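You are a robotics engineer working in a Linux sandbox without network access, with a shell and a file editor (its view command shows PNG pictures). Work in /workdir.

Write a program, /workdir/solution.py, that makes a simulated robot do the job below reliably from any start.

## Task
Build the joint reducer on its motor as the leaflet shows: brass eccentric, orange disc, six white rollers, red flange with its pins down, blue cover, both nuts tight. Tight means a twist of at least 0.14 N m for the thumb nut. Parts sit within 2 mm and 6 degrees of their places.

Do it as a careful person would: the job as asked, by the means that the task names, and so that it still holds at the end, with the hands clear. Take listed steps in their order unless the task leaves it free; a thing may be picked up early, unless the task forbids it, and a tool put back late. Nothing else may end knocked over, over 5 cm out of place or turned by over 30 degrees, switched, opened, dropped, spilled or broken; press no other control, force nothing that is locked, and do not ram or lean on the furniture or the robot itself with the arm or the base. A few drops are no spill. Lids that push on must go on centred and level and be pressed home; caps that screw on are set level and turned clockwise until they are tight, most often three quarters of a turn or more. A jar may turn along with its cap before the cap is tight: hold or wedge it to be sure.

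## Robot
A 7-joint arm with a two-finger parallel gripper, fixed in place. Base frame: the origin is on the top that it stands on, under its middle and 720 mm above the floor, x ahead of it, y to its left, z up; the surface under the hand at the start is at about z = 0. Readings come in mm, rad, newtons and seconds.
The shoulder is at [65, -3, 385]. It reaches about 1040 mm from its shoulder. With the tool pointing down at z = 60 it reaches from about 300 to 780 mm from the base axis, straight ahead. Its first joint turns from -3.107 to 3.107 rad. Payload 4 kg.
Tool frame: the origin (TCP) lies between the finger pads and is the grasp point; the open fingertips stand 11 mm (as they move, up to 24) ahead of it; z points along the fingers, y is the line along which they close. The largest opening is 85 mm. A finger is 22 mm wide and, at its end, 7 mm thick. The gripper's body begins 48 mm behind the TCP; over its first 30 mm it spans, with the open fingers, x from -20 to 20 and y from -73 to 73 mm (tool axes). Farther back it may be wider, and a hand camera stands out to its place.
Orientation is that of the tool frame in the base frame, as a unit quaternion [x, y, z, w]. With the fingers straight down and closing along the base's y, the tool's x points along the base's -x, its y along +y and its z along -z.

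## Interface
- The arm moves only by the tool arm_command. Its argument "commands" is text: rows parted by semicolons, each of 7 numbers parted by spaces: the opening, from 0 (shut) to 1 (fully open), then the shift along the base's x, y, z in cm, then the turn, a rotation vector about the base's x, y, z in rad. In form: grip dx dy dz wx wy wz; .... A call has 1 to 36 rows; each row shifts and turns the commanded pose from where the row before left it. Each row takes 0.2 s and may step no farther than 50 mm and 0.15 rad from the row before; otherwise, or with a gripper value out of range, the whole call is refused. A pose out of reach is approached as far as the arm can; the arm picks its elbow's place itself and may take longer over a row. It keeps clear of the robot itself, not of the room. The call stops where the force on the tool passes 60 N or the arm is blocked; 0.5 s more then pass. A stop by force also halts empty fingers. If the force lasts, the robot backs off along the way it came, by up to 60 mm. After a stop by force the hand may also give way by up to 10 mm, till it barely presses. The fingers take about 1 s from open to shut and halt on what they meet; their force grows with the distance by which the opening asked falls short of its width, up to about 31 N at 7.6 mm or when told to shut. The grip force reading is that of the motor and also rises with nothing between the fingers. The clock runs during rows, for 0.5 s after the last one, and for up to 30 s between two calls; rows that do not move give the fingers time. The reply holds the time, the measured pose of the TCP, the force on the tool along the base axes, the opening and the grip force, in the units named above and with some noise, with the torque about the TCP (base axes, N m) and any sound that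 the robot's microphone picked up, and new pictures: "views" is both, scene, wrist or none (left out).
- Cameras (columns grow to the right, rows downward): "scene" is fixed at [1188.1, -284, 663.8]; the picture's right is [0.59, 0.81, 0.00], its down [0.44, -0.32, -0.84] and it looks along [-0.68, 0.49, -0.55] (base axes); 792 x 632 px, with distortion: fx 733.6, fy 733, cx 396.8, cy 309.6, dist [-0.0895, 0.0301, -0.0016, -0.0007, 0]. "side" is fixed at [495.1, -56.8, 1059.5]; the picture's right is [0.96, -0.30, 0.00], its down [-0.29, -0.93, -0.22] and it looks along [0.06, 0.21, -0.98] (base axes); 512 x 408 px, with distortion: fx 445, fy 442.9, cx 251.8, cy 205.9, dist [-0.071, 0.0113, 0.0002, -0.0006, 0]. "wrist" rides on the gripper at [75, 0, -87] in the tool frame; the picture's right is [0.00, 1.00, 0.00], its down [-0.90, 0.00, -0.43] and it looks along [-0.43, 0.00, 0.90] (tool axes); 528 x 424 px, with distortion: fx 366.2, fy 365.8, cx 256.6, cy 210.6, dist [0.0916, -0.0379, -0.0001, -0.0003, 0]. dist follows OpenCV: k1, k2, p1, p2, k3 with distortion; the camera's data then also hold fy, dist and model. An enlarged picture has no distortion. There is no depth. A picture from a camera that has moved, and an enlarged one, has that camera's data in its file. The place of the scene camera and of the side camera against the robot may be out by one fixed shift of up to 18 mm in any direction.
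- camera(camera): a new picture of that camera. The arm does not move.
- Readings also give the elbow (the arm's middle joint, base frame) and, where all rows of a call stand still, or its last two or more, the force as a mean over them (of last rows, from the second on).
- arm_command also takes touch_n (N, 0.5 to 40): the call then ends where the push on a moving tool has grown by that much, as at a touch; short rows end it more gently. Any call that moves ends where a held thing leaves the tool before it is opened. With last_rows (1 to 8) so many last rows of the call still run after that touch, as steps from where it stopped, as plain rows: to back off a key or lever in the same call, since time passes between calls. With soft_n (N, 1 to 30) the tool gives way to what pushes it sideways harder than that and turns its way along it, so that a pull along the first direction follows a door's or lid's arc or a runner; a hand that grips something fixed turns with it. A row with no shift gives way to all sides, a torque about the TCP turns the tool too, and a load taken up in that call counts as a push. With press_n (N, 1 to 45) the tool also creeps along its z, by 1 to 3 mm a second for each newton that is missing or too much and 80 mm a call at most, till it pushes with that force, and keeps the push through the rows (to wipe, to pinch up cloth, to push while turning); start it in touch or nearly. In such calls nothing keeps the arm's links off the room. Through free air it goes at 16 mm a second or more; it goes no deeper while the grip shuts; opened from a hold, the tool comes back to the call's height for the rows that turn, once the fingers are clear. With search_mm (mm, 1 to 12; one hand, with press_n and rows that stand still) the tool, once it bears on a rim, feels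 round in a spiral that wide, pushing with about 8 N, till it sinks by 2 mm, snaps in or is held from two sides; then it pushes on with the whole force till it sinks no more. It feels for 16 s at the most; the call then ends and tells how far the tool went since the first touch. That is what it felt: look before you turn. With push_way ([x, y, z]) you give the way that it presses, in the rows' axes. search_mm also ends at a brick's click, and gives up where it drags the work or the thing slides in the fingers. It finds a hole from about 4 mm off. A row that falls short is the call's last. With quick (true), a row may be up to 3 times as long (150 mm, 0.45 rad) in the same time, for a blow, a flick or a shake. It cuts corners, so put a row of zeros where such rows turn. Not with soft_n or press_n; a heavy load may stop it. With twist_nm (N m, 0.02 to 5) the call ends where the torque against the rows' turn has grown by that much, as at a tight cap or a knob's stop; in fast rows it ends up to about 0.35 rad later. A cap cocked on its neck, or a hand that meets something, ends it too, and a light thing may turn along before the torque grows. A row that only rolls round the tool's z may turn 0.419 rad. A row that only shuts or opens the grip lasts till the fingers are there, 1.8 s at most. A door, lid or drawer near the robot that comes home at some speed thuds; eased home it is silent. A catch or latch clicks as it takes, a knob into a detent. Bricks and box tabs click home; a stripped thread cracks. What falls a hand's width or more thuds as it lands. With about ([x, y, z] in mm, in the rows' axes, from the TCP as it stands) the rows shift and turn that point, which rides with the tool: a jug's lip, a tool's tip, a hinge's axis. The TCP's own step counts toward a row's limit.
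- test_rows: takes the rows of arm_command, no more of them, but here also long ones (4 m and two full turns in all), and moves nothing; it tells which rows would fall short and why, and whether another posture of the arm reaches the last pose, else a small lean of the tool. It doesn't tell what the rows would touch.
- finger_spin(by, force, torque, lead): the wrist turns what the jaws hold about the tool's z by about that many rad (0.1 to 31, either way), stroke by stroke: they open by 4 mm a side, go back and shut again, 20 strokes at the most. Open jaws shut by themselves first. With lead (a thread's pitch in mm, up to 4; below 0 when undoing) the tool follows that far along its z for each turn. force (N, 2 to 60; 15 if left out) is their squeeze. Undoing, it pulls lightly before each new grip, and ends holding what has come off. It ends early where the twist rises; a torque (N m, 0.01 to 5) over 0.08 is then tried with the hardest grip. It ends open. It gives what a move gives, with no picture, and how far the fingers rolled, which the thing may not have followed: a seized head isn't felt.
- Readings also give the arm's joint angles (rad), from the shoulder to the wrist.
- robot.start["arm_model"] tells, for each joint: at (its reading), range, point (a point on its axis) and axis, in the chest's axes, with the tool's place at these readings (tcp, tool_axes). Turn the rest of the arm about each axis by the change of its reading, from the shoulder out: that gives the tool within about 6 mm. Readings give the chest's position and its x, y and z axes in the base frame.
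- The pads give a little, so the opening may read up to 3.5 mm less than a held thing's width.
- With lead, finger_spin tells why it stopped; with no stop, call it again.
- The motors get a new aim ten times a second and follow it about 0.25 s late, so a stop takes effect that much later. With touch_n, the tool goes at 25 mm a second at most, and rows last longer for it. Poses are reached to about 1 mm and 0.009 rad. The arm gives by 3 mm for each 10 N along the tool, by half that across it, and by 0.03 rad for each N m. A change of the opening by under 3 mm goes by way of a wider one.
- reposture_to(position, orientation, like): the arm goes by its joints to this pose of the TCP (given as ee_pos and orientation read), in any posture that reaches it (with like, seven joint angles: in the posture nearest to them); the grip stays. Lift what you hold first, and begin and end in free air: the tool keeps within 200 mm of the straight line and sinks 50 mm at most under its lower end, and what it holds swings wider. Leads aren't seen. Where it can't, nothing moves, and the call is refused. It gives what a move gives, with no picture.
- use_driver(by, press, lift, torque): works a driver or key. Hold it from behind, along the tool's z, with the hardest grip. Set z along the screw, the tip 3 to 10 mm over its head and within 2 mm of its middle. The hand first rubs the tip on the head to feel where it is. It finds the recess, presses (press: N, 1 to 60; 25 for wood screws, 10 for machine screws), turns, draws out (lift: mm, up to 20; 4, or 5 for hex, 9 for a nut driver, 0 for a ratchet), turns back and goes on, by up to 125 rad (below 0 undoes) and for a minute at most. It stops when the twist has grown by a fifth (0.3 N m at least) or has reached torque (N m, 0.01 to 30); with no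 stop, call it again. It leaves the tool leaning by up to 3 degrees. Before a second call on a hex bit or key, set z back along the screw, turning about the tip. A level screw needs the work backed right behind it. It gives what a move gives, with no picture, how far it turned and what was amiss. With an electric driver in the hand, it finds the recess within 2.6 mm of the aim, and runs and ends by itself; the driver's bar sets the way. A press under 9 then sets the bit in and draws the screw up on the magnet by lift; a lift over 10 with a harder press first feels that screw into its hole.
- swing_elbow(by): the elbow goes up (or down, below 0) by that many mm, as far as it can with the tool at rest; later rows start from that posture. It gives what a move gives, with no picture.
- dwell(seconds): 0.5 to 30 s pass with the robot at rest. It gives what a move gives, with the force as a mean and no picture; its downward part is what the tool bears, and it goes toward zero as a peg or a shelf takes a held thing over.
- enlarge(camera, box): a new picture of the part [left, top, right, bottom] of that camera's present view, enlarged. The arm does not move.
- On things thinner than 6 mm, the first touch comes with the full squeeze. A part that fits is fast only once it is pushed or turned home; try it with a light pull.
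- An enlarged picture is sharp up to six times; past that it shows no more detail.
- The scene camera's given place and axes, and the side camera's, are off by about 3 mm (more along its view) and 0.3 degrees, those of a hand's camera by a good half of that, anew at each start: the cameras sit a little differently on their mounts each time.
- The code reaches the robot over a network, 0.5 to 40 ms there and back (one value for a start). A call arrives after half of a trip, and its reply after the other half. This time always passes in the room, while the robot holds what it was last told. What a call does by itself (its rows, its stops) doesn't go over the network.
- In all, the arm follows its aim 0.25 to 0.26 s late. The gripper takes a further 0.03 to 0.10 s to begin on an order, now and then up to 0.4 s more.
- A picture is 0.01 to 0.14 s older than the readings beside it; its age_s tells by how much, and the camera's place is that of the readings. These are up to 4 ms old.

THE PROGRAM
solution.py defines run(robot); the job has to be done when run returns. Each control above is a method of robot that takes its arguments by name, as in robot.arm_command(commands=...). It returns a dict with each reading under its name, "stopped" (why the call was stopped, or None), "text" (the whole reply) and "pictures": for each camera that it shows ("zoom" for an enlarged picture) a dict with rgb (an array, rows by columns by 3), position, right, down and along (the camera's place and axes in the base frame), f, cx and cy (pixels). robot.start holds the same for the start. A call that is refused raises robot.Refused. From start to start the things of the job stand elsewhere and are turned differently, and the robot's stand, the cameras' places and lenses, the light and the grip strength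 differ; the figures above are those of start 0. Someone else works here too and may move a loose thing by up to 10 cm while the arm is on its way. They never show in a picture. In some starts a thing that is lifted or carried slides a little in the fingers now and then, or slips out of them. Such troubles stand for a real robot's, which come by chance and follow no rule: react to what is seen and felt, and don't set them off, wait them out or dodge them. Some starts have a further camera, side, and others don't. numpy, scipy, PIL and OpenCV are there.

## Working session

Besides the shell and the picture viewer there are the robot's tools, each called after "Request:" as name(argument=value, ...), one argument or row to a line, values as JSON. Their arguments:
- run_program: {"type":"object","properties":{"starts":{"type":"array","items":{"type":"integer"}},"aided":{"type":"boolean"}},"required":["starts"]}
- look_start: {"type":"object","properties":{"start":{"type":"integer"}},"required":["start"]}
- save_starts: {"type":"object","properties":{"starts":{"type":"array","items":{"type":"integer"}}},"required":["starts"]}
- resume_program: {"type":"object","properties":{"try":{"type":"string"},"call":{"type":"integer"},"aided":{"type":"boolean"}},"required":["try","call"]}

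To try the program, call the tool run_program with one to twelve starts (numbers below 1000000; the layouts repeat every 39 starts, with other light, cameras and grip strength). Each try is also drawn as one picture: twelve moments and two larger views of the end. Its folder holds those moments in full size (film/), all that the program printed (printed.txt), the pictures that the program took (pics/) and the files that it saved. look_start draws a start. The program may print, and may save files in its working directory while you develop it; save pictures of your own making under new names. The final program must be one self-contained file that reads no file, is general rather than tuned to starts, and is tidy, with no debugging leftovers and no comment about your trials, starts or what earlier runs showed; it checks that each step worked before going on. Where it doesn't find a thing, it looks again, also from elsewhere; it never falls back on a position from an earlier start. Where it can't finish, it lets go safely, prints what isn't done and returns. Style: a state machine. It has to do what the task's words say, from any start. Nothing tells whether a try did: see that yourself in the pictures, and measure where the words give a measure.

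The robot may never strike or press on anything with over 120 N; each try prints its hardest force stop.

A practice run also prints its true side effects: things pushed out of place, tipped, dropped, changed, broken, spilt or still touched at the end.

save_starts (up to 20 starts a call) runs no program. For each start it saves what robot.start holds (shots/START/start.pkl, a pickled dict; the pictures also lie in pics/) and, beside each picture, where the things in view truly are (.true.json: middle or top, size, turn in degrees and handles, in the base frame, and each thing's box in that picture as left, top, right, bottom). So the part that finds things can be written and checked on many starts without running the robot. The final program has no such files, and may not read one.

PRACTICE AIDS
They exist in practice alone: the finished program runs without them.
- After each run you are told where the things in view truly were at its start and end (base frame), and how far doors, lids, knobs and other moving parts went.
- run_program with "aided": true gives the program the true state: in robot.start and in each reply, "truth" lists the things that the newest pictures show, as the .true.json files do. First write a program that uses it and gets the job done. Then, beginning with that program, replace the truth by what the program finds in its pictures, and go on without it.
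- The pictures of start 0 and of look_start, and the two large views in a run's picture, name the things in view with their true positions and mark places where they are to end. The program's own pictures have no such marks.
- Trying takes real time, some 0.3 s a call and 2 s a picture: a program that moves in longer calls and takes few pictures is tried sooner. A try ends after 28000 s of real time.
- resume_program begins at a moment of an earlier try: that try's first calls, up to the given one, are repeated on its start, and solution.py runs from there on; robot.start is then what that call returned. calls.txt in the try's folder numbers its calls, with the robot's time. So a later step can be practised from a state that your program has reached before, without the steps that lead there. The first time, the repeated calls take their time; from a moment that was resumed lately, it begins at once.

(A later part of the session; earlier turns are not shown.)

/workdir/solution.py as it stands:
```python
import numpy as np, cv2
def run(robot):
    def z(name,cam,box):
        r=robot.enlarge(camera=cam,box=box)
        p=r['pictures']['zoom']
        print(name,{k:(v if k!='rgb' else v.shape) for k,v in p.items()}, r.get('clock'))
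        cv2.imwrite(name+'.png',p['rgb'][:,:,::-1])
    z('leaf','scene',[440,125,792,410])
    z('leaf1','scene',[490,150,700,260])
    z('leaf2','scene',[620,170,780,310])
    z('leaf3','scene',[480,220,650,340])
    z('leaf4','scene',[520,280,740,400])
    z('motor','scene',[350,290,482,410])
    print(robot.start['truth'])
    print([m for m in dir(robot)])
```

View /workdir/my/sheet27.png

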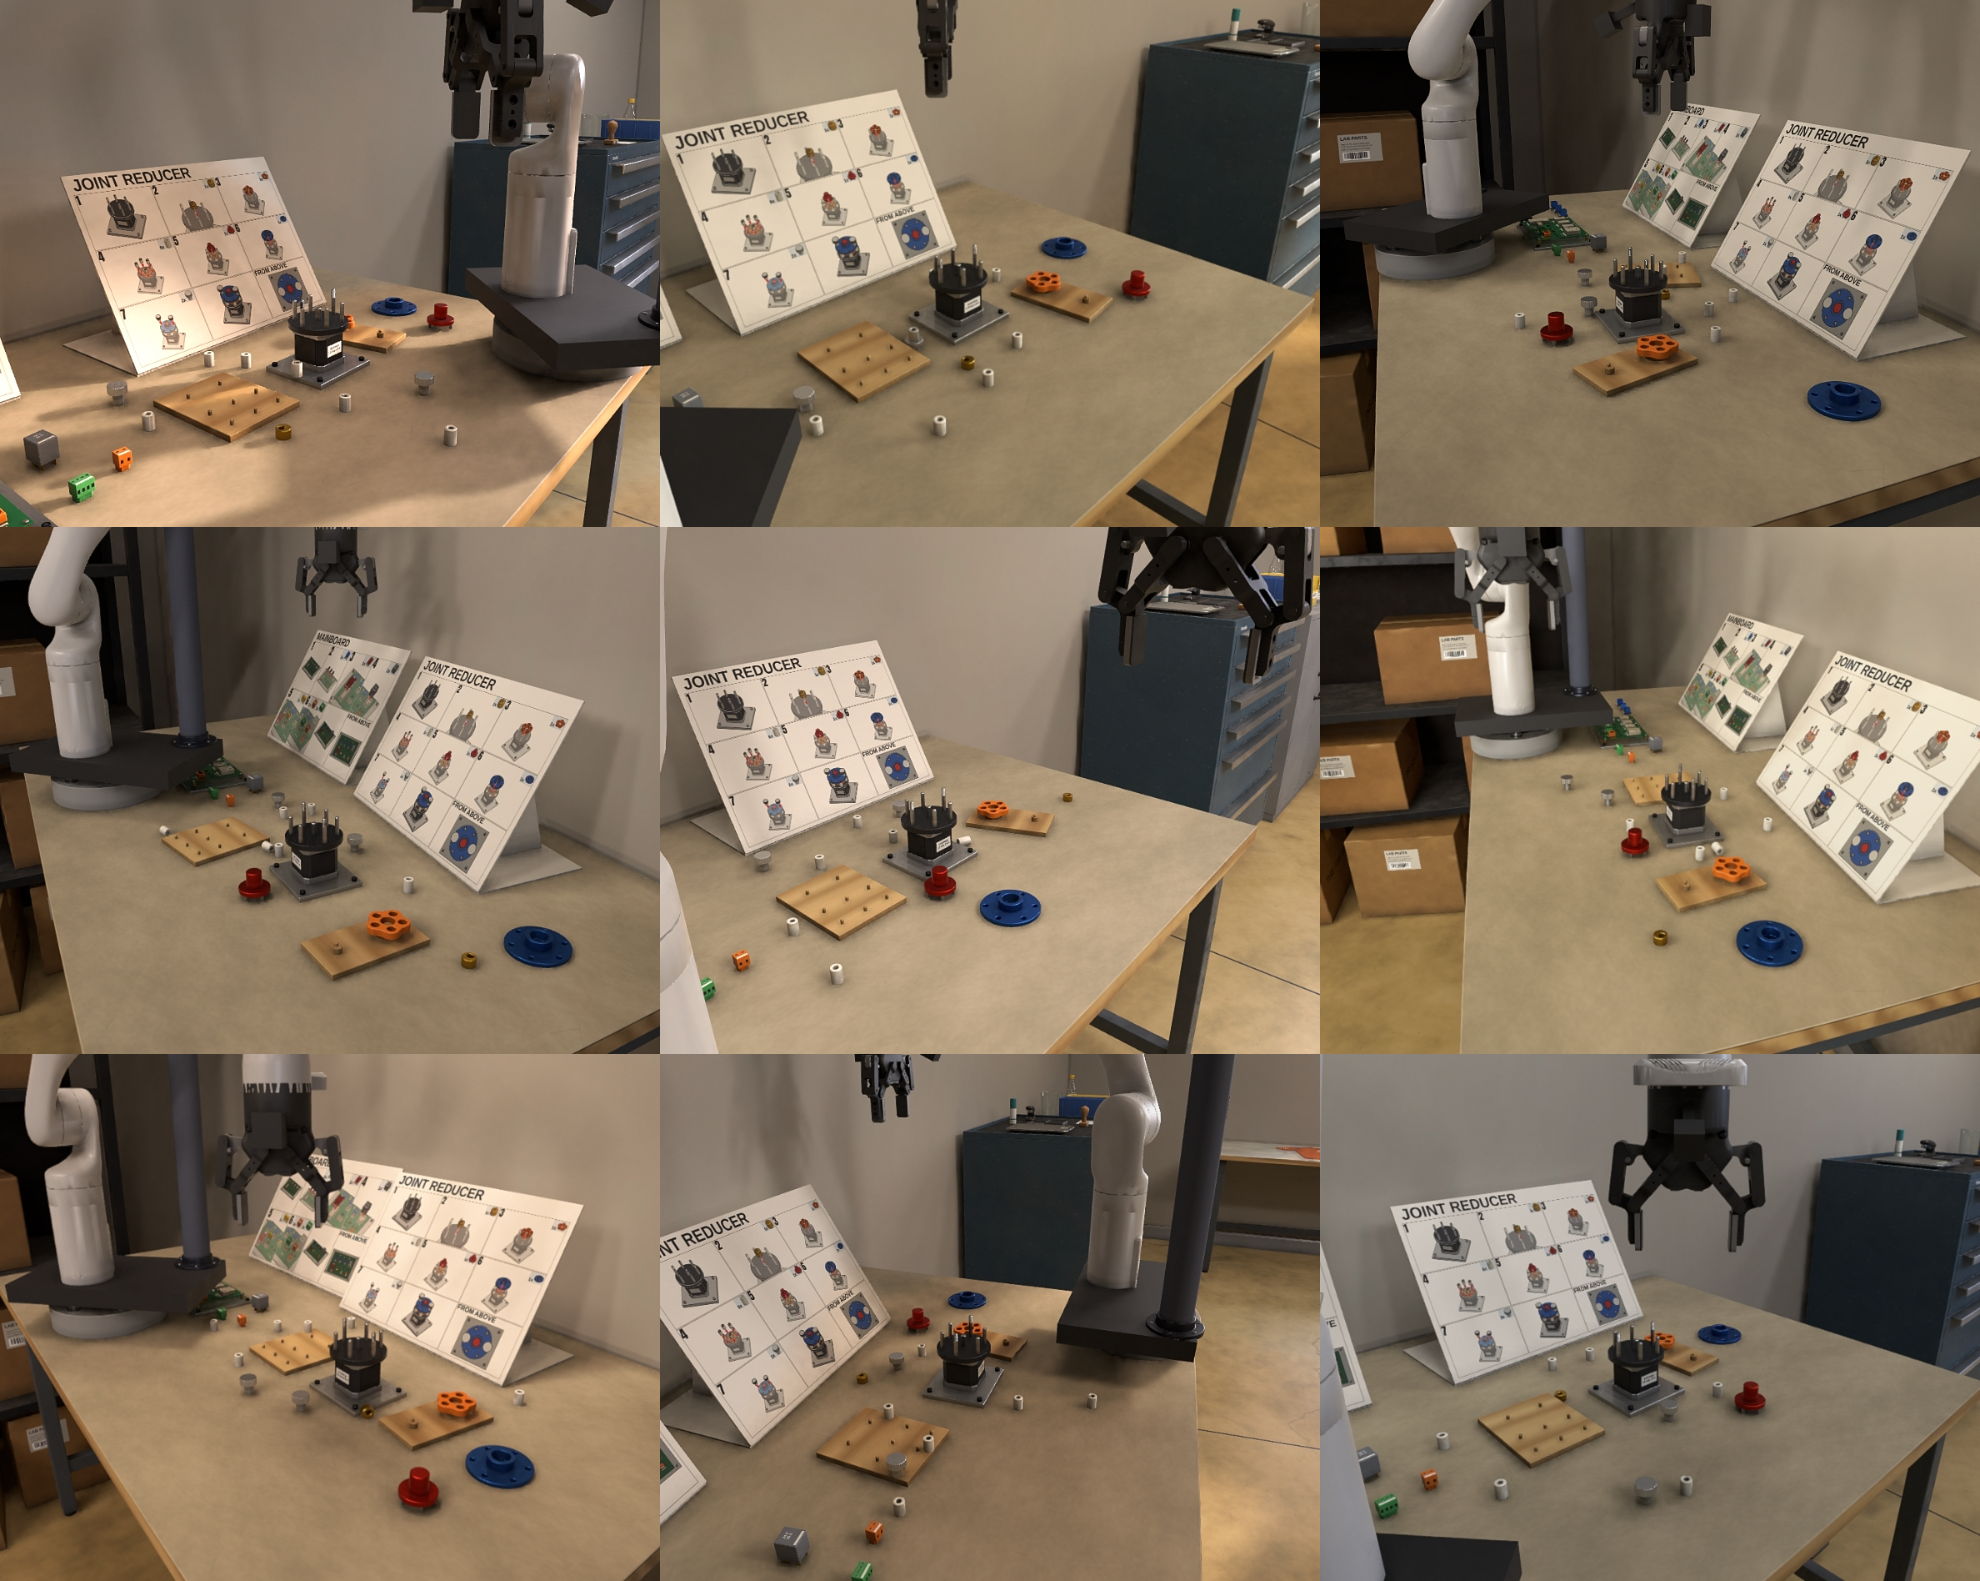

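```bash
cd /workdir; python3 -c "
import cv2,numpy as np
ims=[cv2.imread(f'shots/{s}/pics/000_side.png') for s in (20,24,27,16,1,34)]
cv2.imwrite('my/a.png',np.vstack([np.hstack(ims[i*3:i*3+3]) for i in range(2)]))
"
```

```text
(no output)
```

View /workdir/my/a.png

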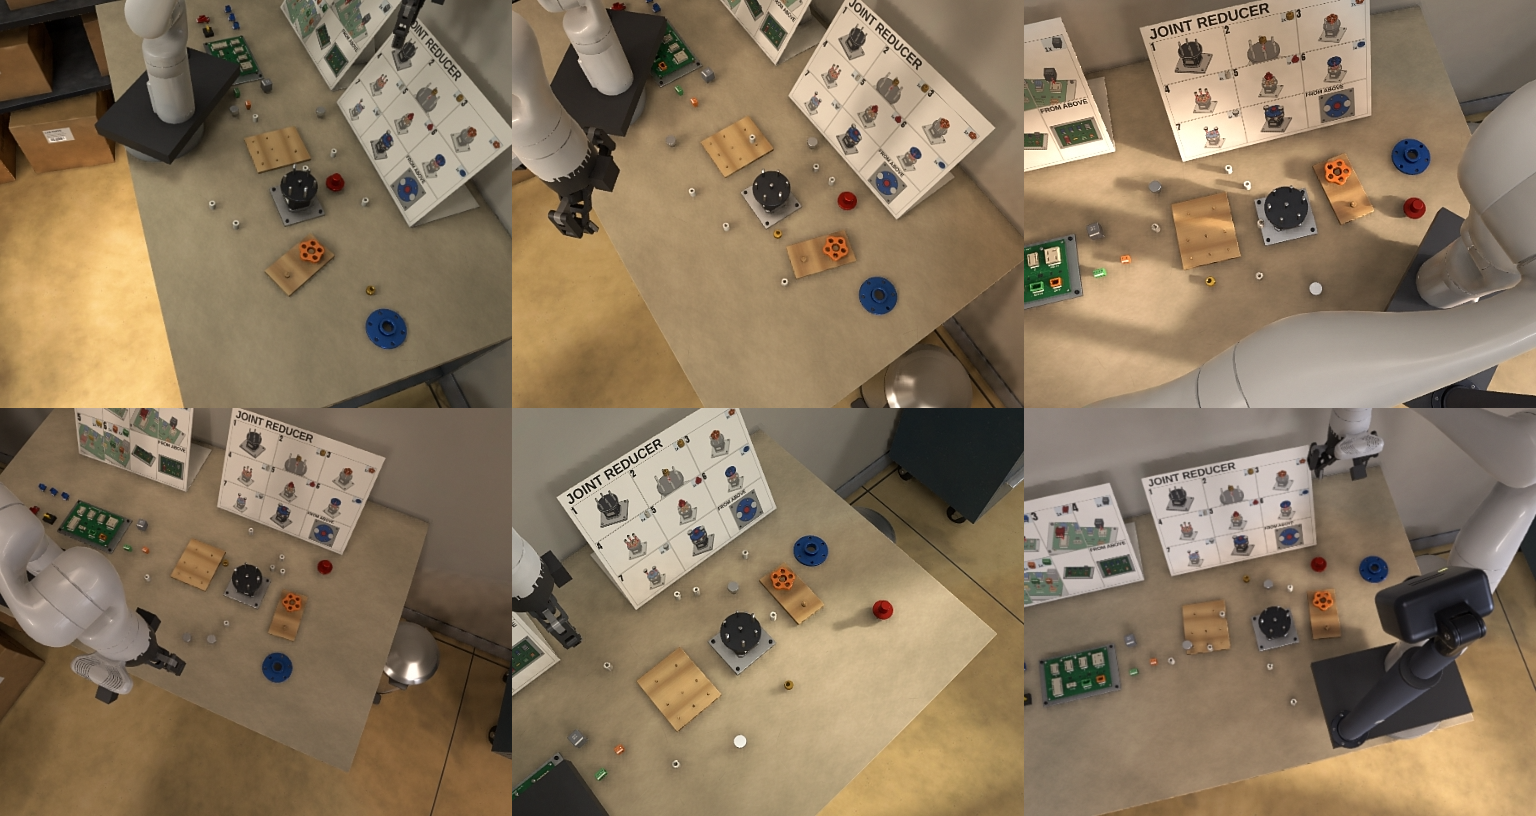

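```bash
cd /workdir; mkdir -p dev; cat > dev/exlib.py <<'EOF'
import numpy as np, cv2, json, time, pickle
from scipy.spatial.transform import Rotation as Rot
np.set_printoptions(precision=2,suppress=True,linewidth=200)
CAM_T=np.array([75.,0,-87]); CAM_A=np.array([-0.43,0,0.903])
def down(yaw,tilt=0.):
    """tool pointing down; camera side (tool +x) lies opposite to heading yaw; tilt>0 swings fingertips toward the heading"""
    R0=np.array([[-1.,0,0],[0,1,0],[0,0,-1]])
    return Rot.from_euler('z',yaw).as_matrix()@Rot.from_euler('y',-tilt).as_matrix()@R0
class A:
    def __init__(s,robot):
        s.r=robot; s.upd(robot.start); s.g=1.0; s.n=0
    def upd(s,r):
        s.last=r
        if 'ee_pos' in r:
            s.p=np.array(r['ee_pos'],float); s.R=Rot.from_quat(r['orientation']).as_matrix()
        return r
    def rows(s,p,R,g,step=40,rstep=.14):
        d=np.array(p,float)-s.p; w=Rot.from_matrix(R@s.R.T).as_rotvec()
        n=int(max(1,np.ceil(np.linalg.norm(d)/step),np.ceil(np.linalg.norm(w)/rstep)))
        return [[g,*(d/n/10),*(w/n)]]*n
    def send(s,rows,**k):
        return s.upd(s.r.arm_command(commands='; '.join(' '.join('%.5f'%v for v in r) for r in rows),**k))
    def go(s,p,R=None,g=None,step=40,**k):
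        if R is None: R=s.R
        if g is not None: s.g=g
        rows=s.rows(p,R,s.g,step)
        while rows:
            r=s.send(rows[:36],**k); rows=rows[36:]
        print('go',np.array(p),'err',s.p-p,np.degrees(Rot.from_matrix(s.R@R.T).as_rotvec()),'t',r['clock'],r['stopped'],'F',r['force'],'w',r['gripper_width'],r['gripper_force'])
        return r
    def grip(s,g):
        s.g=g; r=s.send([[g,0,0,0,0,0,0]]); print('grip',g,r['gripper_width'],r['gripper_force'],r['force'],s.p,r['clock']); return r
    def cam(s):
        return s.p+s.R@CAM_T
    def zoom(s,name,P,half):
        c=s.cam(); ax=s.R@CAM_A; rt=s.R[:,1]; dn=np.cross(ax,rt)
        d=np.array(P)-c; z=d@ax; u=256.6+366.2*(d@rt)/z; v=210.6+366.2*(d@dn)/z; h=half*366/z
        r=s.r.enlarge(camera='wrist',box=[int(u-h*1.245),int(v-h),int(u+h*1.245),int(v+h)])
        s.save(name,r['pictures']['zoom']); return r
    def save(s,name,p):
        cv2.imwrite(name+'.png',p['rgb'][:,:,::-1])
        json.dump({**{k:(np.array(v).tolist()) for k,v in p.items() if k!='rgb'},'p':s.p.tolist(),'R':s.R.tolist()},open(name+'.json','w'))
    def shot(s,name,cam='wrist'):
        r=s.r.camera(camera=cam); s.save(name,r['pictures'][cam]); return r
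    def look(s,P,yaw,tilt,dist,off=0.):
        R=down(yaw,tilt); a=R@Rot.from_euler('y',off).as_matrix()@CAM_A
        p=np.array(P)-a*dist-R@CAM_T
        return p,R
EOF
python3 - <<'EOF'
import json,numpy as np
def ray(j,u,v):
    d=np.array(j['along'])+np.array(j['right'])*(u-j['cx'])/j['f']+np.array(j['down'])*(v-j['cy'])/j['f']
    return np.array(j['position']),d/np.linalg.norm(d)
j=json.load(open('/workdir/runs/003_start1/pics/006_zoom.json'))
for u,v,z in[(383,620,0),(88,470,0),(662,490,0),(383,597,8),(373,228,78),(373,228,70)]:
    o,d=ray(j,u,v); print(o+d*(z-o[2])/d[2])
EOF
```

```text
[560.35672022 162.82309226   0.        ]
[452.96293147 158.71436912   0.        ]
[562.47760456 261.44281952   0.        ]
[562.16912906 160.97919858   8.        ]
[515.40707785 201.64033654  78.        ]
[503.12702139 213.49232371  70.        ]
```

```bash
cd /workdir; cat dev/exlib.py > solution.py; cat >> solution.py <<'EOF'
def run(robot):
    a=A(robot)
    M=np.array([508,212,85.])
    a.go([a.p[0],280,325])
    for i,(yaw,tilt,dist) in enumerate([(0.4,-0.44,190),(0.4,0,190),(0.4+1.57,-0.44,190),(0.4+1.57,0.2,190),(0.4-1.57,0.2,200)]):
        p,R=a.look(M,yaw,tilt,dist)
        a.go(p+[0,0,40],R); a.go(p,R)
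        r=a.shot(f'm{i}w'); a.zoom(f'm{i}',M,50); a.zoom(f'm{i}s',M+[0,0,8],16)
        print(r['text'])
    a.go([508,150,220],down(0.3))
    for n,P,half,tilts in [('ecc',[536,68,10],16,(-0.44,0.2)),('nut',[384,44,13],22,(-0.44,0.4)),('rol',[262,94,10],16,(-0.44,)),('fla',[807,55,20],32,(0.3,0.6)),('cov',[797,274,10],48,(0.3,)),('disc',[686,254,25],34,(-0.44,0.2))]:
        for i,t in enumerate(tilts):
            yaw=np.arctan2(P[1],P[0]-60)
            p,R=a.look(P,yaw,t,200)
            a.go([a.p[0],a.p[1],max(a.p[2],150)])
            a.go([p[0],p[1],max(p[2],150)],R)
            a.go(p,R)
            a.zoom(f'{n}{i}',P,half)
    print(a.last['text'])
EOF
```

```text
(no output)
```

Request:
run_program(
  starts=[1],
)

```text
start 1: the program ran to its end; ended at 56 s after 67 calls; force stops 0; side effects: none; picture: runs/004_start1/film.png
truly, at the start (base frame, mm): brass eccentric middle [536.0, 68.0, 6.0], turned -64.0 degrees; lobed disc middle [686.0, 254.0, 22.0], turned 12.0 degrees; ring roller middle [615.0, 205.0, 10.0], turned -22.0 degrees; ring roller middle [672.0, 365.0, 10.0], turned -139.0 degrees; ring roller middle [262.0, 94.0, 10.0], turned -30.0 degrees; ring roller middle [276.0, 349.0, 10.0], turned 33.0 degrees; ring roller middle [488.0, 384.0, 10.0], turned 146.0 degrees; ring roller middle [527.0, 365.0, 10.0], turned -70.0 degrees; output flange middle [807.0, 55.0, 20.0], turned -132.0 degrees; reducer cover middle [797.0, 274.0, 9.0], turned -69.0 degrees; thumb nut middle [592.0, 313.0, 13.0], turned -88.0 degrees; thumb nut middle [384.0, 44.0, 13.0], turned 82.0 degrees; plug-in relay middle [145.0, 260.0, 17.0], turned 6.0 degrees; peg holder middle [360.0, 215.0, 8.0], turned 0.0 degrees; power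 connector middle [195.0, 190.0, 11.0], turned -5.0 degrees; motor connector middle [140.0, 175.0, 11.0], turned 3.0 degrees
truly, at the end (base frame, mm): brass eccentric middle [536.0, 68.0, 6.0], turned -64.0 degrees; lobed disc middle [686.0, 254.0, 22.0], turned 12.0 degrees; ring roller middle [615.0, 205.0, 10.0], turned -22.0 degrees; ring roller middle [672.0, 365.0, 10.0], turned -139.0 degrees; ring roller middle [262.0, 94.0, 10.0], turned -30.0 degrees; ring roller middle [276.0, 349.0, 10.0], turned 33.0 degrees; ring roller middle [488.0, 384.0, 10.0], turned 146.0 degrees; ring roller middle [527.0, 365.0, 10.0], turned -70.0 degrees; output flange middle [807.0, 55.0, 20.0], turned -132.0 degrees; reducer cover middle [797.0, 274.0, 9.0], turned -69.0 degrees; thumb nut middle [592.0, 313.0, 13.0], turned -88.0 degrees; thumb nut middle [384.0, 44.0, 13.0], turned 82.0 degrees; disc holder middle [686.0, 223.0, 11.0], turned -3.0 degrees; reducer leaflet middle [608.0, 515.0, 133.0], turned 0.0 degrees; peg holder middle [360.0, 215.0, 8.0], turned 0.0 degrees
] err [16.46  2.97 53.47] [-1.42  9.7   0.1 ] t 33.7 None F [0.5, 0.0, 0.1] w 85.1 0.0
go [354.3  40.7 150. ] err [ 0.2 -1.8  0.5] [-0.22 -0.13 -0.03] t 34.5 None F [0.4, 0.2, 0.3] w 85.1 0.1
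go [289.12 106.62 150.  ] err [-4.12 -1.02  2.8 ] [ 0.24  0.04 -0.04] t 36.2 None F [0.1, 0.1, 0.1] w 85.1 0.1
go [289.12 106.62  99.37] err [ 1.78  0.18 -2.97] [-0.14  0.07 -0.08] t 37.1 None F [-0.2, -0.1, -0.6] w 85.1 0.1
go [290.9 106.8 150. ] err [-1.4  0.7  1.5] [ 0.07 -0.33  0.02] t 38.1 None F [-0.5, -0.4, 0.0] w 85.1 0.0
go [768.93  52.2  150.  ] err [ 2.47  0.6  -2.4 ] [0.14 0.51 0.1 ] t 41.3 None F [-0.1, -0.5, -0.2] w 85.1 0.1
go [768.93  52.2  106.17] err [ 1.37 -1.4   2.73] [ 0.02 -0.42 -0.39] t 42.2 None F [0.0, -0.6, 0.1] w 85.1 0.0
go [770.3  50.8 150. ] err [ 0.2  0.1 -0.2] [-0.02 -0.    0.11] t 43.2 None F [-0.1, 0.2, -0.4] w 85.1 0.0
go [745.24  50.45 150.  ] err [-2.84  0.25 -1.  ] [-0.2   0.15  0.29] t 44.4 None F [0.3, -0.5, 0.3] w 85.1 0.0
go [745.24  50.45  91.04] err [ 0.06  1.45 -2.24] [ 0.17 -0.2  -0.08] t 45.4 None F [-0.3, 0.4, -0.2] w 85.1 0.1
go [745.3  51.9 150. ] err [ 0.4 -3.5  1.7] [-0.08  0.11 -0.14] t 46.4 None F [-0.2, -0.1, 0.0] w 85.1 0.0
go [761.22 260.7  150.  ] err [ 0.68  2.1  -2.4 ] [-0.02  0.35  0.13] t 48.1 None F [-0.7, -0.5, 0.8] w 85.1 0.1
go [761.22 260.7   96.17] err [-1.12  0.5   1.93] [ 0.11 -0.34  0.13] t 49.0 None F [-0.2, -0.4, 1.7] w 85.1 0.0
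go [760.1 261.2 150. ] err [ 0.  -1.  -1.2] [0.11 0.02 0.02] t 50.0 None F [-0.3, 0.6, -0.1] w 85.1 0.2
go [713.72 265.25 150.  ] err [27.58 -3.05 -0.3 ] [  9.05 -23.61  -1.03] t 51.6 None F [0.2, -0.4, 0.0] w 85.1 0.1
go [713.72 265.25 114.37] err [27.48 -2.35 35.73] [  9.05 -23.61  -1.03] t 52.3 None F [-0.2, -0.5, -0.1] w 85.1 0.0
go [741.2 262.9 150.1] err [ 0.   0.  -0.1] [0. 0. 0.] t 53.1 None F [-0.2, -0.6, -0.2] w 85.1 0.2
go [658.78 242.96 150.  ] err [ 1.02 -1.66  0.6 ] [-0.07 -0.26 -0.07] t 55.0 None F [0.4, 0.5, -0.5] w 85.1 0.0
go [658.78 242.96 114.55] err [2.52 3.24 2.35] [-0.14 -0.04  0.16] t 55.8 None F [0.0, 0.2, -0.6] w 85.1 0.0
clock: 55.8
ee_pos: [661.3, 246.2, 116.9]
orientation: [-0.192, 0.976, 0.018, 0.098]
force: [0.0, 0.2, -0.6]
ft_torque: [-0.01, 0.02, -0.02]
gripper_width: 85.1
gripper_force: 0.0
joint angles: [-0.115, 1.405, -1.361, 1.269, 1.487, 1.278, 2.377]
elbow: [468.0, -57.9, 458.8]
joints allow a turn about the tool's z of: [6.283, -0.524]
chest position: [0.0, 0.1, 384.7]
chest axes: [[1.0, 0.0, 0.0], [0.0, 1.0, 0.0], [0.0, 0.0, 1.0]]
```

```bash
cd /workdir; head -c 5000 runs/004_start1/printed.txt; python3 -c "
import cv2,numpy as np
d='runs/004_start1/'
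ims=[cv2.imread(d+n+'.png') for n in ('m0w','m0','m0s','m1w','m1','m1s','m3w','m3','m3s')]
print([i.shape for i in ims])
cv2.imwrite('my/a.png',np.vstack([np.hstack(ims[i*3:i*3+3]) for i in range(3)]))
"
```

```text
go [275.6 280.  325. ] err [1.7 0.2 1.4] [0.23 0.   0.  ] t 0.8 None F [-0.3, -0.8, -0.3] w 85.1 0.2
go [535.59 223.67 204.37] err [-2.49 -0.87 -1.17] [-0.2  -0.16 -0.17] t 3.1 None F [-0.9, -0.3, -1.1] w 85.1 0.0
go [535.59 223.67 164.37] err [2.81 0.73 3.63] [-0.09 -0.11  0.4 ] t 3.8 None F [0.6, -0.1, 0.1] w 85.1 0.1
taken
go [501.83 209.39 209.57] err [-1.33 -1.59 -4.27] [ 0.09  0.14 -0.07] t 5.3 None F [-0.9, -0.1, -0.2] w 85.1 0.0
go [501.83 209.39 169.57] err [-1.13  2.01 -1.37] [ 0.    0.   -0.07] t 6.2 None F [-1.2, 1.0, -0.1] w 85.1 0.1
taken
go [496.36 239.6  204.37] err [  2.04  -8.8  -10.57] [  8.48  -3.28 -28.89] t 9.1 None F [1.0, 0.6, -1.2] w 85.1 0.2
go [496.36 239.6  164.37] err [ 1.04 -9.5  29.33] [  8.42  -3.35 -28.79] t 9.8 None F [0.2, 0.2, 0.6] w 85.1 0.1
taken
go [517.08 190.47 206.55] err [-20.48  38.83 -12.85] [-28.27  -8.62 -29.65] t 10.7 None F [-0.9, 0.2, -0.4] w 85.1 0.0
go [517.08 190.47 166.55] err [-20.18  37.53  27.85] [-27.56  -8.38 -29.75] t 11.5 None F [0.0, -0.5, 0.1] w 85.1 0.0
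taken
go [496.54 239.05 214.55] err [-0.14 -1.25  0.55] [0.03 0.02 0.07] t 16.0 None F [-0.3, 0.7, -0.4] w 85.1 0.1
go [496.54 239.05 174.55] err [ 1.46  0.55 -0.65] [-0.07  0.1   0.22] t 16.9 None F [0.2, 0.2, 0.7] w 85.1 0.0
taken
go [508 150 220] err [-0.2 -0.4  0. ] [0.08 0.24 0.06] t 19.9 None F [-0.4, 0.0, 0.4] w 85.1 0.1
go [507.8 149.6 220. ] err [0.  0.  0.1] [0. 0. 0.] t 20.6 None F [0.3, -0.2, 0.2] w 85.1 0.0
go [565.61  72.23 150.  ] err [-0.41  2.07  0.8 ] [ 0.02  0.02 -0.15] t 22.1 None F [0.2, 0.1, 1.0] w 85.1 0.1
go [565.61  72.23  99.37] err [-0.61 -1.73 -1.27] [-0.19 -0.1  -0.1 ] t 23.0 None F [-0.3, 0.0, 0.7] w 85.1 0.1
go [565.   70.5 150. ] err [ 2.1 -0.5 -0.9] [ 0.13 -0.22 -0.02] t 24.0 None F [0.1, 0.6, 0.2] w 85.1 0.0
go [506.92  63.85 150.  ] err [-0.62  2.85  2.6 ] [-0.25 -0.19  0.26] t 25.6 None F [-1.0, -0.2, -0.3] w 85.1 0.1
go [506.92  63.85  99.55] err [-1.02 -1.55 -2.15] [ 0.11  0.31 -0.28] t 26.5 None F [0.0, 0.5, -0.7] w 85.1 0.0
go [505.9  62.3 150. ] err [ 1.3 -0.1  1.5] [-0.11 -0.01 -0.01] t 27.5 None F [-0.3, -0.3, 0.1] w 85.1 0.0
go [413.64  48.03 150.  ] err [-0.24  0.87  0.1 ] [0.44 0.05 0.04] t 29.1 None F [2.0, -0.2, -1.2] w 85.1 0.0
go [413.64  48.03 102.37] err [-1.64  0.57 -2.97] [-0.27  0.25  0.08] t 30.1 None F [-0.9, 0.6, -0.3] w 85.1 0.1
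go [412.   48.6 150. ] err [ 0.7 -2.   3.1] [-0.01 -0.25 -0.12] t 31.1 None F [0.6, 0.6, -0.1] w 85.1 0.1
go [337.84  37.73 150.  ] err [15.66  2.07 -0.3 ] [-1.65  9.45  0.16] t 32.9 None F [0.3, 0.6, 0.0] w 85.1 0.0
go [337.84  37.73  94.93] err [16.46  2.97 53.47] [-1.42  9.7   0.1 ] t 33.7 None F [0.5, 0.0, 0.1] w 85.1 0.0
go [354.3  40.7 150. ] err [ 0.2 -1.8  0.5] [-0.22 -0.13 -0.03] t 34.5 None F [0.4, 0.2, 0.3] w 85.1 0.1
go [289.12 106.62 150.  ] err [-4.12 -1.02  2.8 ] [ 0.24  0.04 -0.04] t 36.2 None F [0.1, 0.1, 0.1] w 85.1 0.1
go [289.12 106.62  99.37] err [ 1.78  0.18 -2.97] [-0.14  0.07 -0.08] t 37.1 None F [-0.2, -0.1, -0.6] w 85.1 0.1
go [290.9 106.8 150. ] err [-1.4  0.7  1.5] [ 0.07 -0.33  0.02] t 38.1 None F [-0.5, -0.4, 0.0] w 85.1 0.0
go [768.93  52.2  150.  ] err [ 2.47  0.6  -2.4 ] [0.14 0.51 0.1 ] t 41.3 None F [-0.1, -0.5, -0.2] w 85.1 0.1
go [768.93  52.2  106.17] err [ 1.37 -1.4   2.73] [ 0.02 -0.42 -0.39] t 42.2 None F [0.0, -0.6, 0.1] w 85.1 0.0
go [770.3  50.8 150. ] err [ 0.2  0.1 -0.2] [-0.02 -0.    0.11] t 43.2 None F [-0.1, 0.2, -0.4] w 85.1 0.0
go [745.24  50.45 150.  ] err [-2.84  0.25 -1.  ] [-0.2   0.15  0.29] t 44.4 None F [0.3, -0.5, 0.3] w 85.1 0.0
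go [745.24  50.45  91.04] err [ 0.06  1.45 -2.24] [ 0.17 -0.2  -0.08] t 45.4 None F [-0.3, 0.4, -0.2] w 85.1 0.1
go [745.3  51.9 150. ] err [ 0.4 -3.5  1.7] [-0.08  0.11 -0.14] t 46.4 None F [-0.2, -0.1, 0.0] w 85.1 0.0
go [761.22 260.7  150.  ] err [ 0.68  2.1  -2.4 ] [-0.02  0.35  0.13] t 48.1 None F [-0.7, -0.5, 0.8] w 85.1 0.1
go [761.22 260.7   96.17] err [-1.12  0.5   1.93] [ 0.11 -0.34  0.13] t 49.0 None F [-0.2, -0.4, 1.7] w 85.1 0.0
go [760.1 261.2 150. ] err [ 0.  -1.  -1.2] [0.11 0.02 0.02] t 50.0 None F [-0.3, 0.6, -0.1] w 85.1 0.2
go [713.72 265.25 150.  ] err [27.58 -3.05 -0.3 ] [  9.05 -23.61  -1.03] t 51.6 None F [0.2, -0.4, 0.0] w 85.1 0.1
go [713.72 265.25 114.37] err [27.48 -2.35 35.73] [  9.05 -23.61  -1.03] t 52.3 None F [-0.2, -0.5, -0.1] w 85.1 0.0
go [741.2 262.9 150.1] err [ 0.   0.  -0.1] [0. 0. 0.] t 53.1 None F [-0.2, -0.6, -0.2] w 85.1 0.2
go [658.78 242.96 150.  ] err [ 1.02 -1.66  0.6 ] [-0.07 -0.26 -0.07] t 55.0 None F [0.4, 0.5, -0.5] w 85.1 0.0
go [658.78 242.96 114.55] err [2.52 3.24 2.35] [-0.14 -0.04  0.16] t 55.8 None F [0.0, 0.2, -0.6] w 85.1 0.0
clock: 55.8
ee_pos: [661.3, 246.2, 116.9]
orientation: [-0.192, 0.976, 0.018, 0.098]
force: [0.0, 0.2, -0.6]
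ft_torque: [-0.01, 0.02, -0.02]
gripper_width: 85.1
gripper_force: 0.0
joint angles: [-0.115, 1.405, -1.361, 1.269, 1.487, 1.278, 2.377]
elbow: [468.0, -57.9, 458.8]
joints allow a turn about the tool's z of: [6.283, -0.524]
chest position: [[(424, 528, 3), (425, 528, 3), (425, 528, 3), (424, 528, 3), (425, 528, 3), (425, 528, 3), (424, 528, 3), (425, 528, 3), (425, 528, 3)]Traceback (most recent call last):
  File "<string>", line 6, in <module>
    cv2.imwrite('my/a.png',np.vstack([np.hstack(ims[i*3:i*3+3]) for i in range(3)]))
                                      ~~~~~~~~~^^^^^^^^^^^^^^^^
    return _nx.concatenate(arrs, 1, dtype=dtype, casting=casting)
           ~~~~~~~~~~~~~~~^^^^^^^^^^^^^^^^^^^^^^^^^^^^^^^^^^^^^^^
ValueError: all the input array dimensions except for the concatenation axis must match exactly, but along dimension 0, the array at index 0 has size 424 and the array at index 1 has size 425
```

View /workdir/my/a.png

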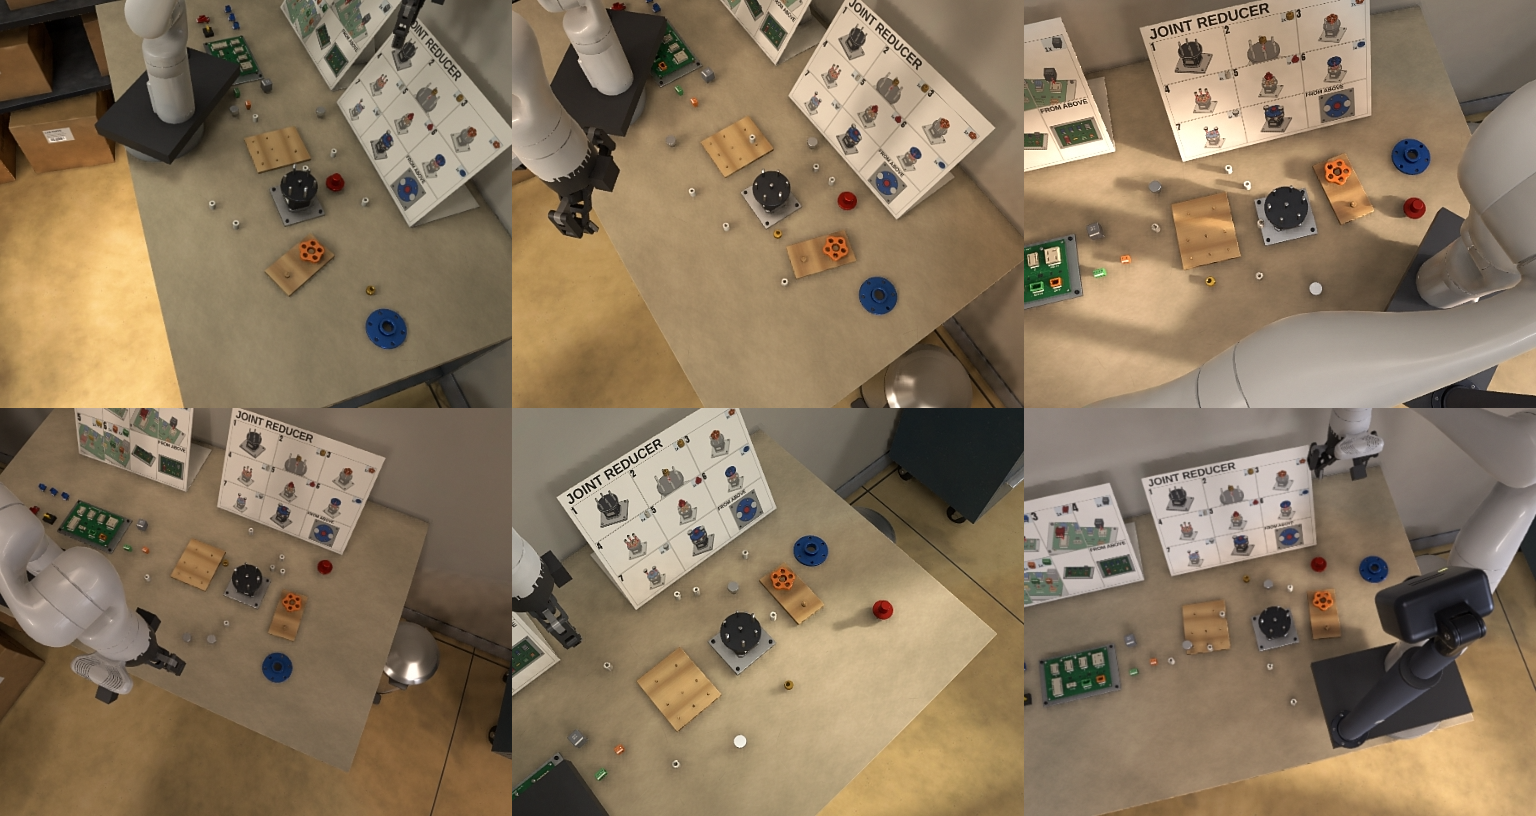

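```bash
cd /workdir; cat > dev/mont.py <<'EOF'
#!/usr/bin/env python3
"""mont.py out cols width files...  : contact sheet"""
import sys,cv2,numpy as np,os
def mont(ims,cols,w,names=None):
    h=int(w*0.8); T=[]
    for i,im in enumerate(ims):
        if im is None: im=np.zeros((h,w,3),np.uint8)
        if im.ndim==2: im=cv2.cvtColor(im,cv2.COLOR_GRAY2BGR)
        k=min(w/im.shape[1],h/im.shape[0]); im=cv2.resize(im,(int(im.shape[1]*k),int(im.shape[0]*k)),interpolation=cv2.INTER_AREA if k<1 else cv2.INTER_CUBIC)
        t=np.zeros((h,w,3),np.uint8); t[:im.shape[0],:im.shape[1]]=im
        if names: cv2.putText(t,str(names[i]),(3,13),0,0.45,(0,255,255),1)
        T.append(t)
    while len(T)%cols: T.append(np.zeros((h,w,3),np.uint8))
    return np.vstack([np.hstack(T[i:i+cols]) for i in range(0,len(T),cols)])
if __name__=='__main__':
    fs=sys.argv[4:]
    cv2.imwrite(sys.argv[1],mont([cv2.imread(f) for f in fs],int(sys.argv[2]),int(sys.argv[3]),[os.path.basename(f)[:-4] for f in fs]))
EOF
chmod +x dev/mont.py; cd runs/004_start1; python3 ../../dev/mont.py ../../my/a.png 3 528 m0w.png m0.png m0s.png m1w.png m1.png m1s.png m4w.png m4.png m4s.png;  python3 ../../dev/mont.py ../../my/b.png 3 528 ecc0.png ecc1.png nut0.png nut1.png rol0.png fla0.png fla1.png cov0.png disc1.png
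```

```text
(no output)
```

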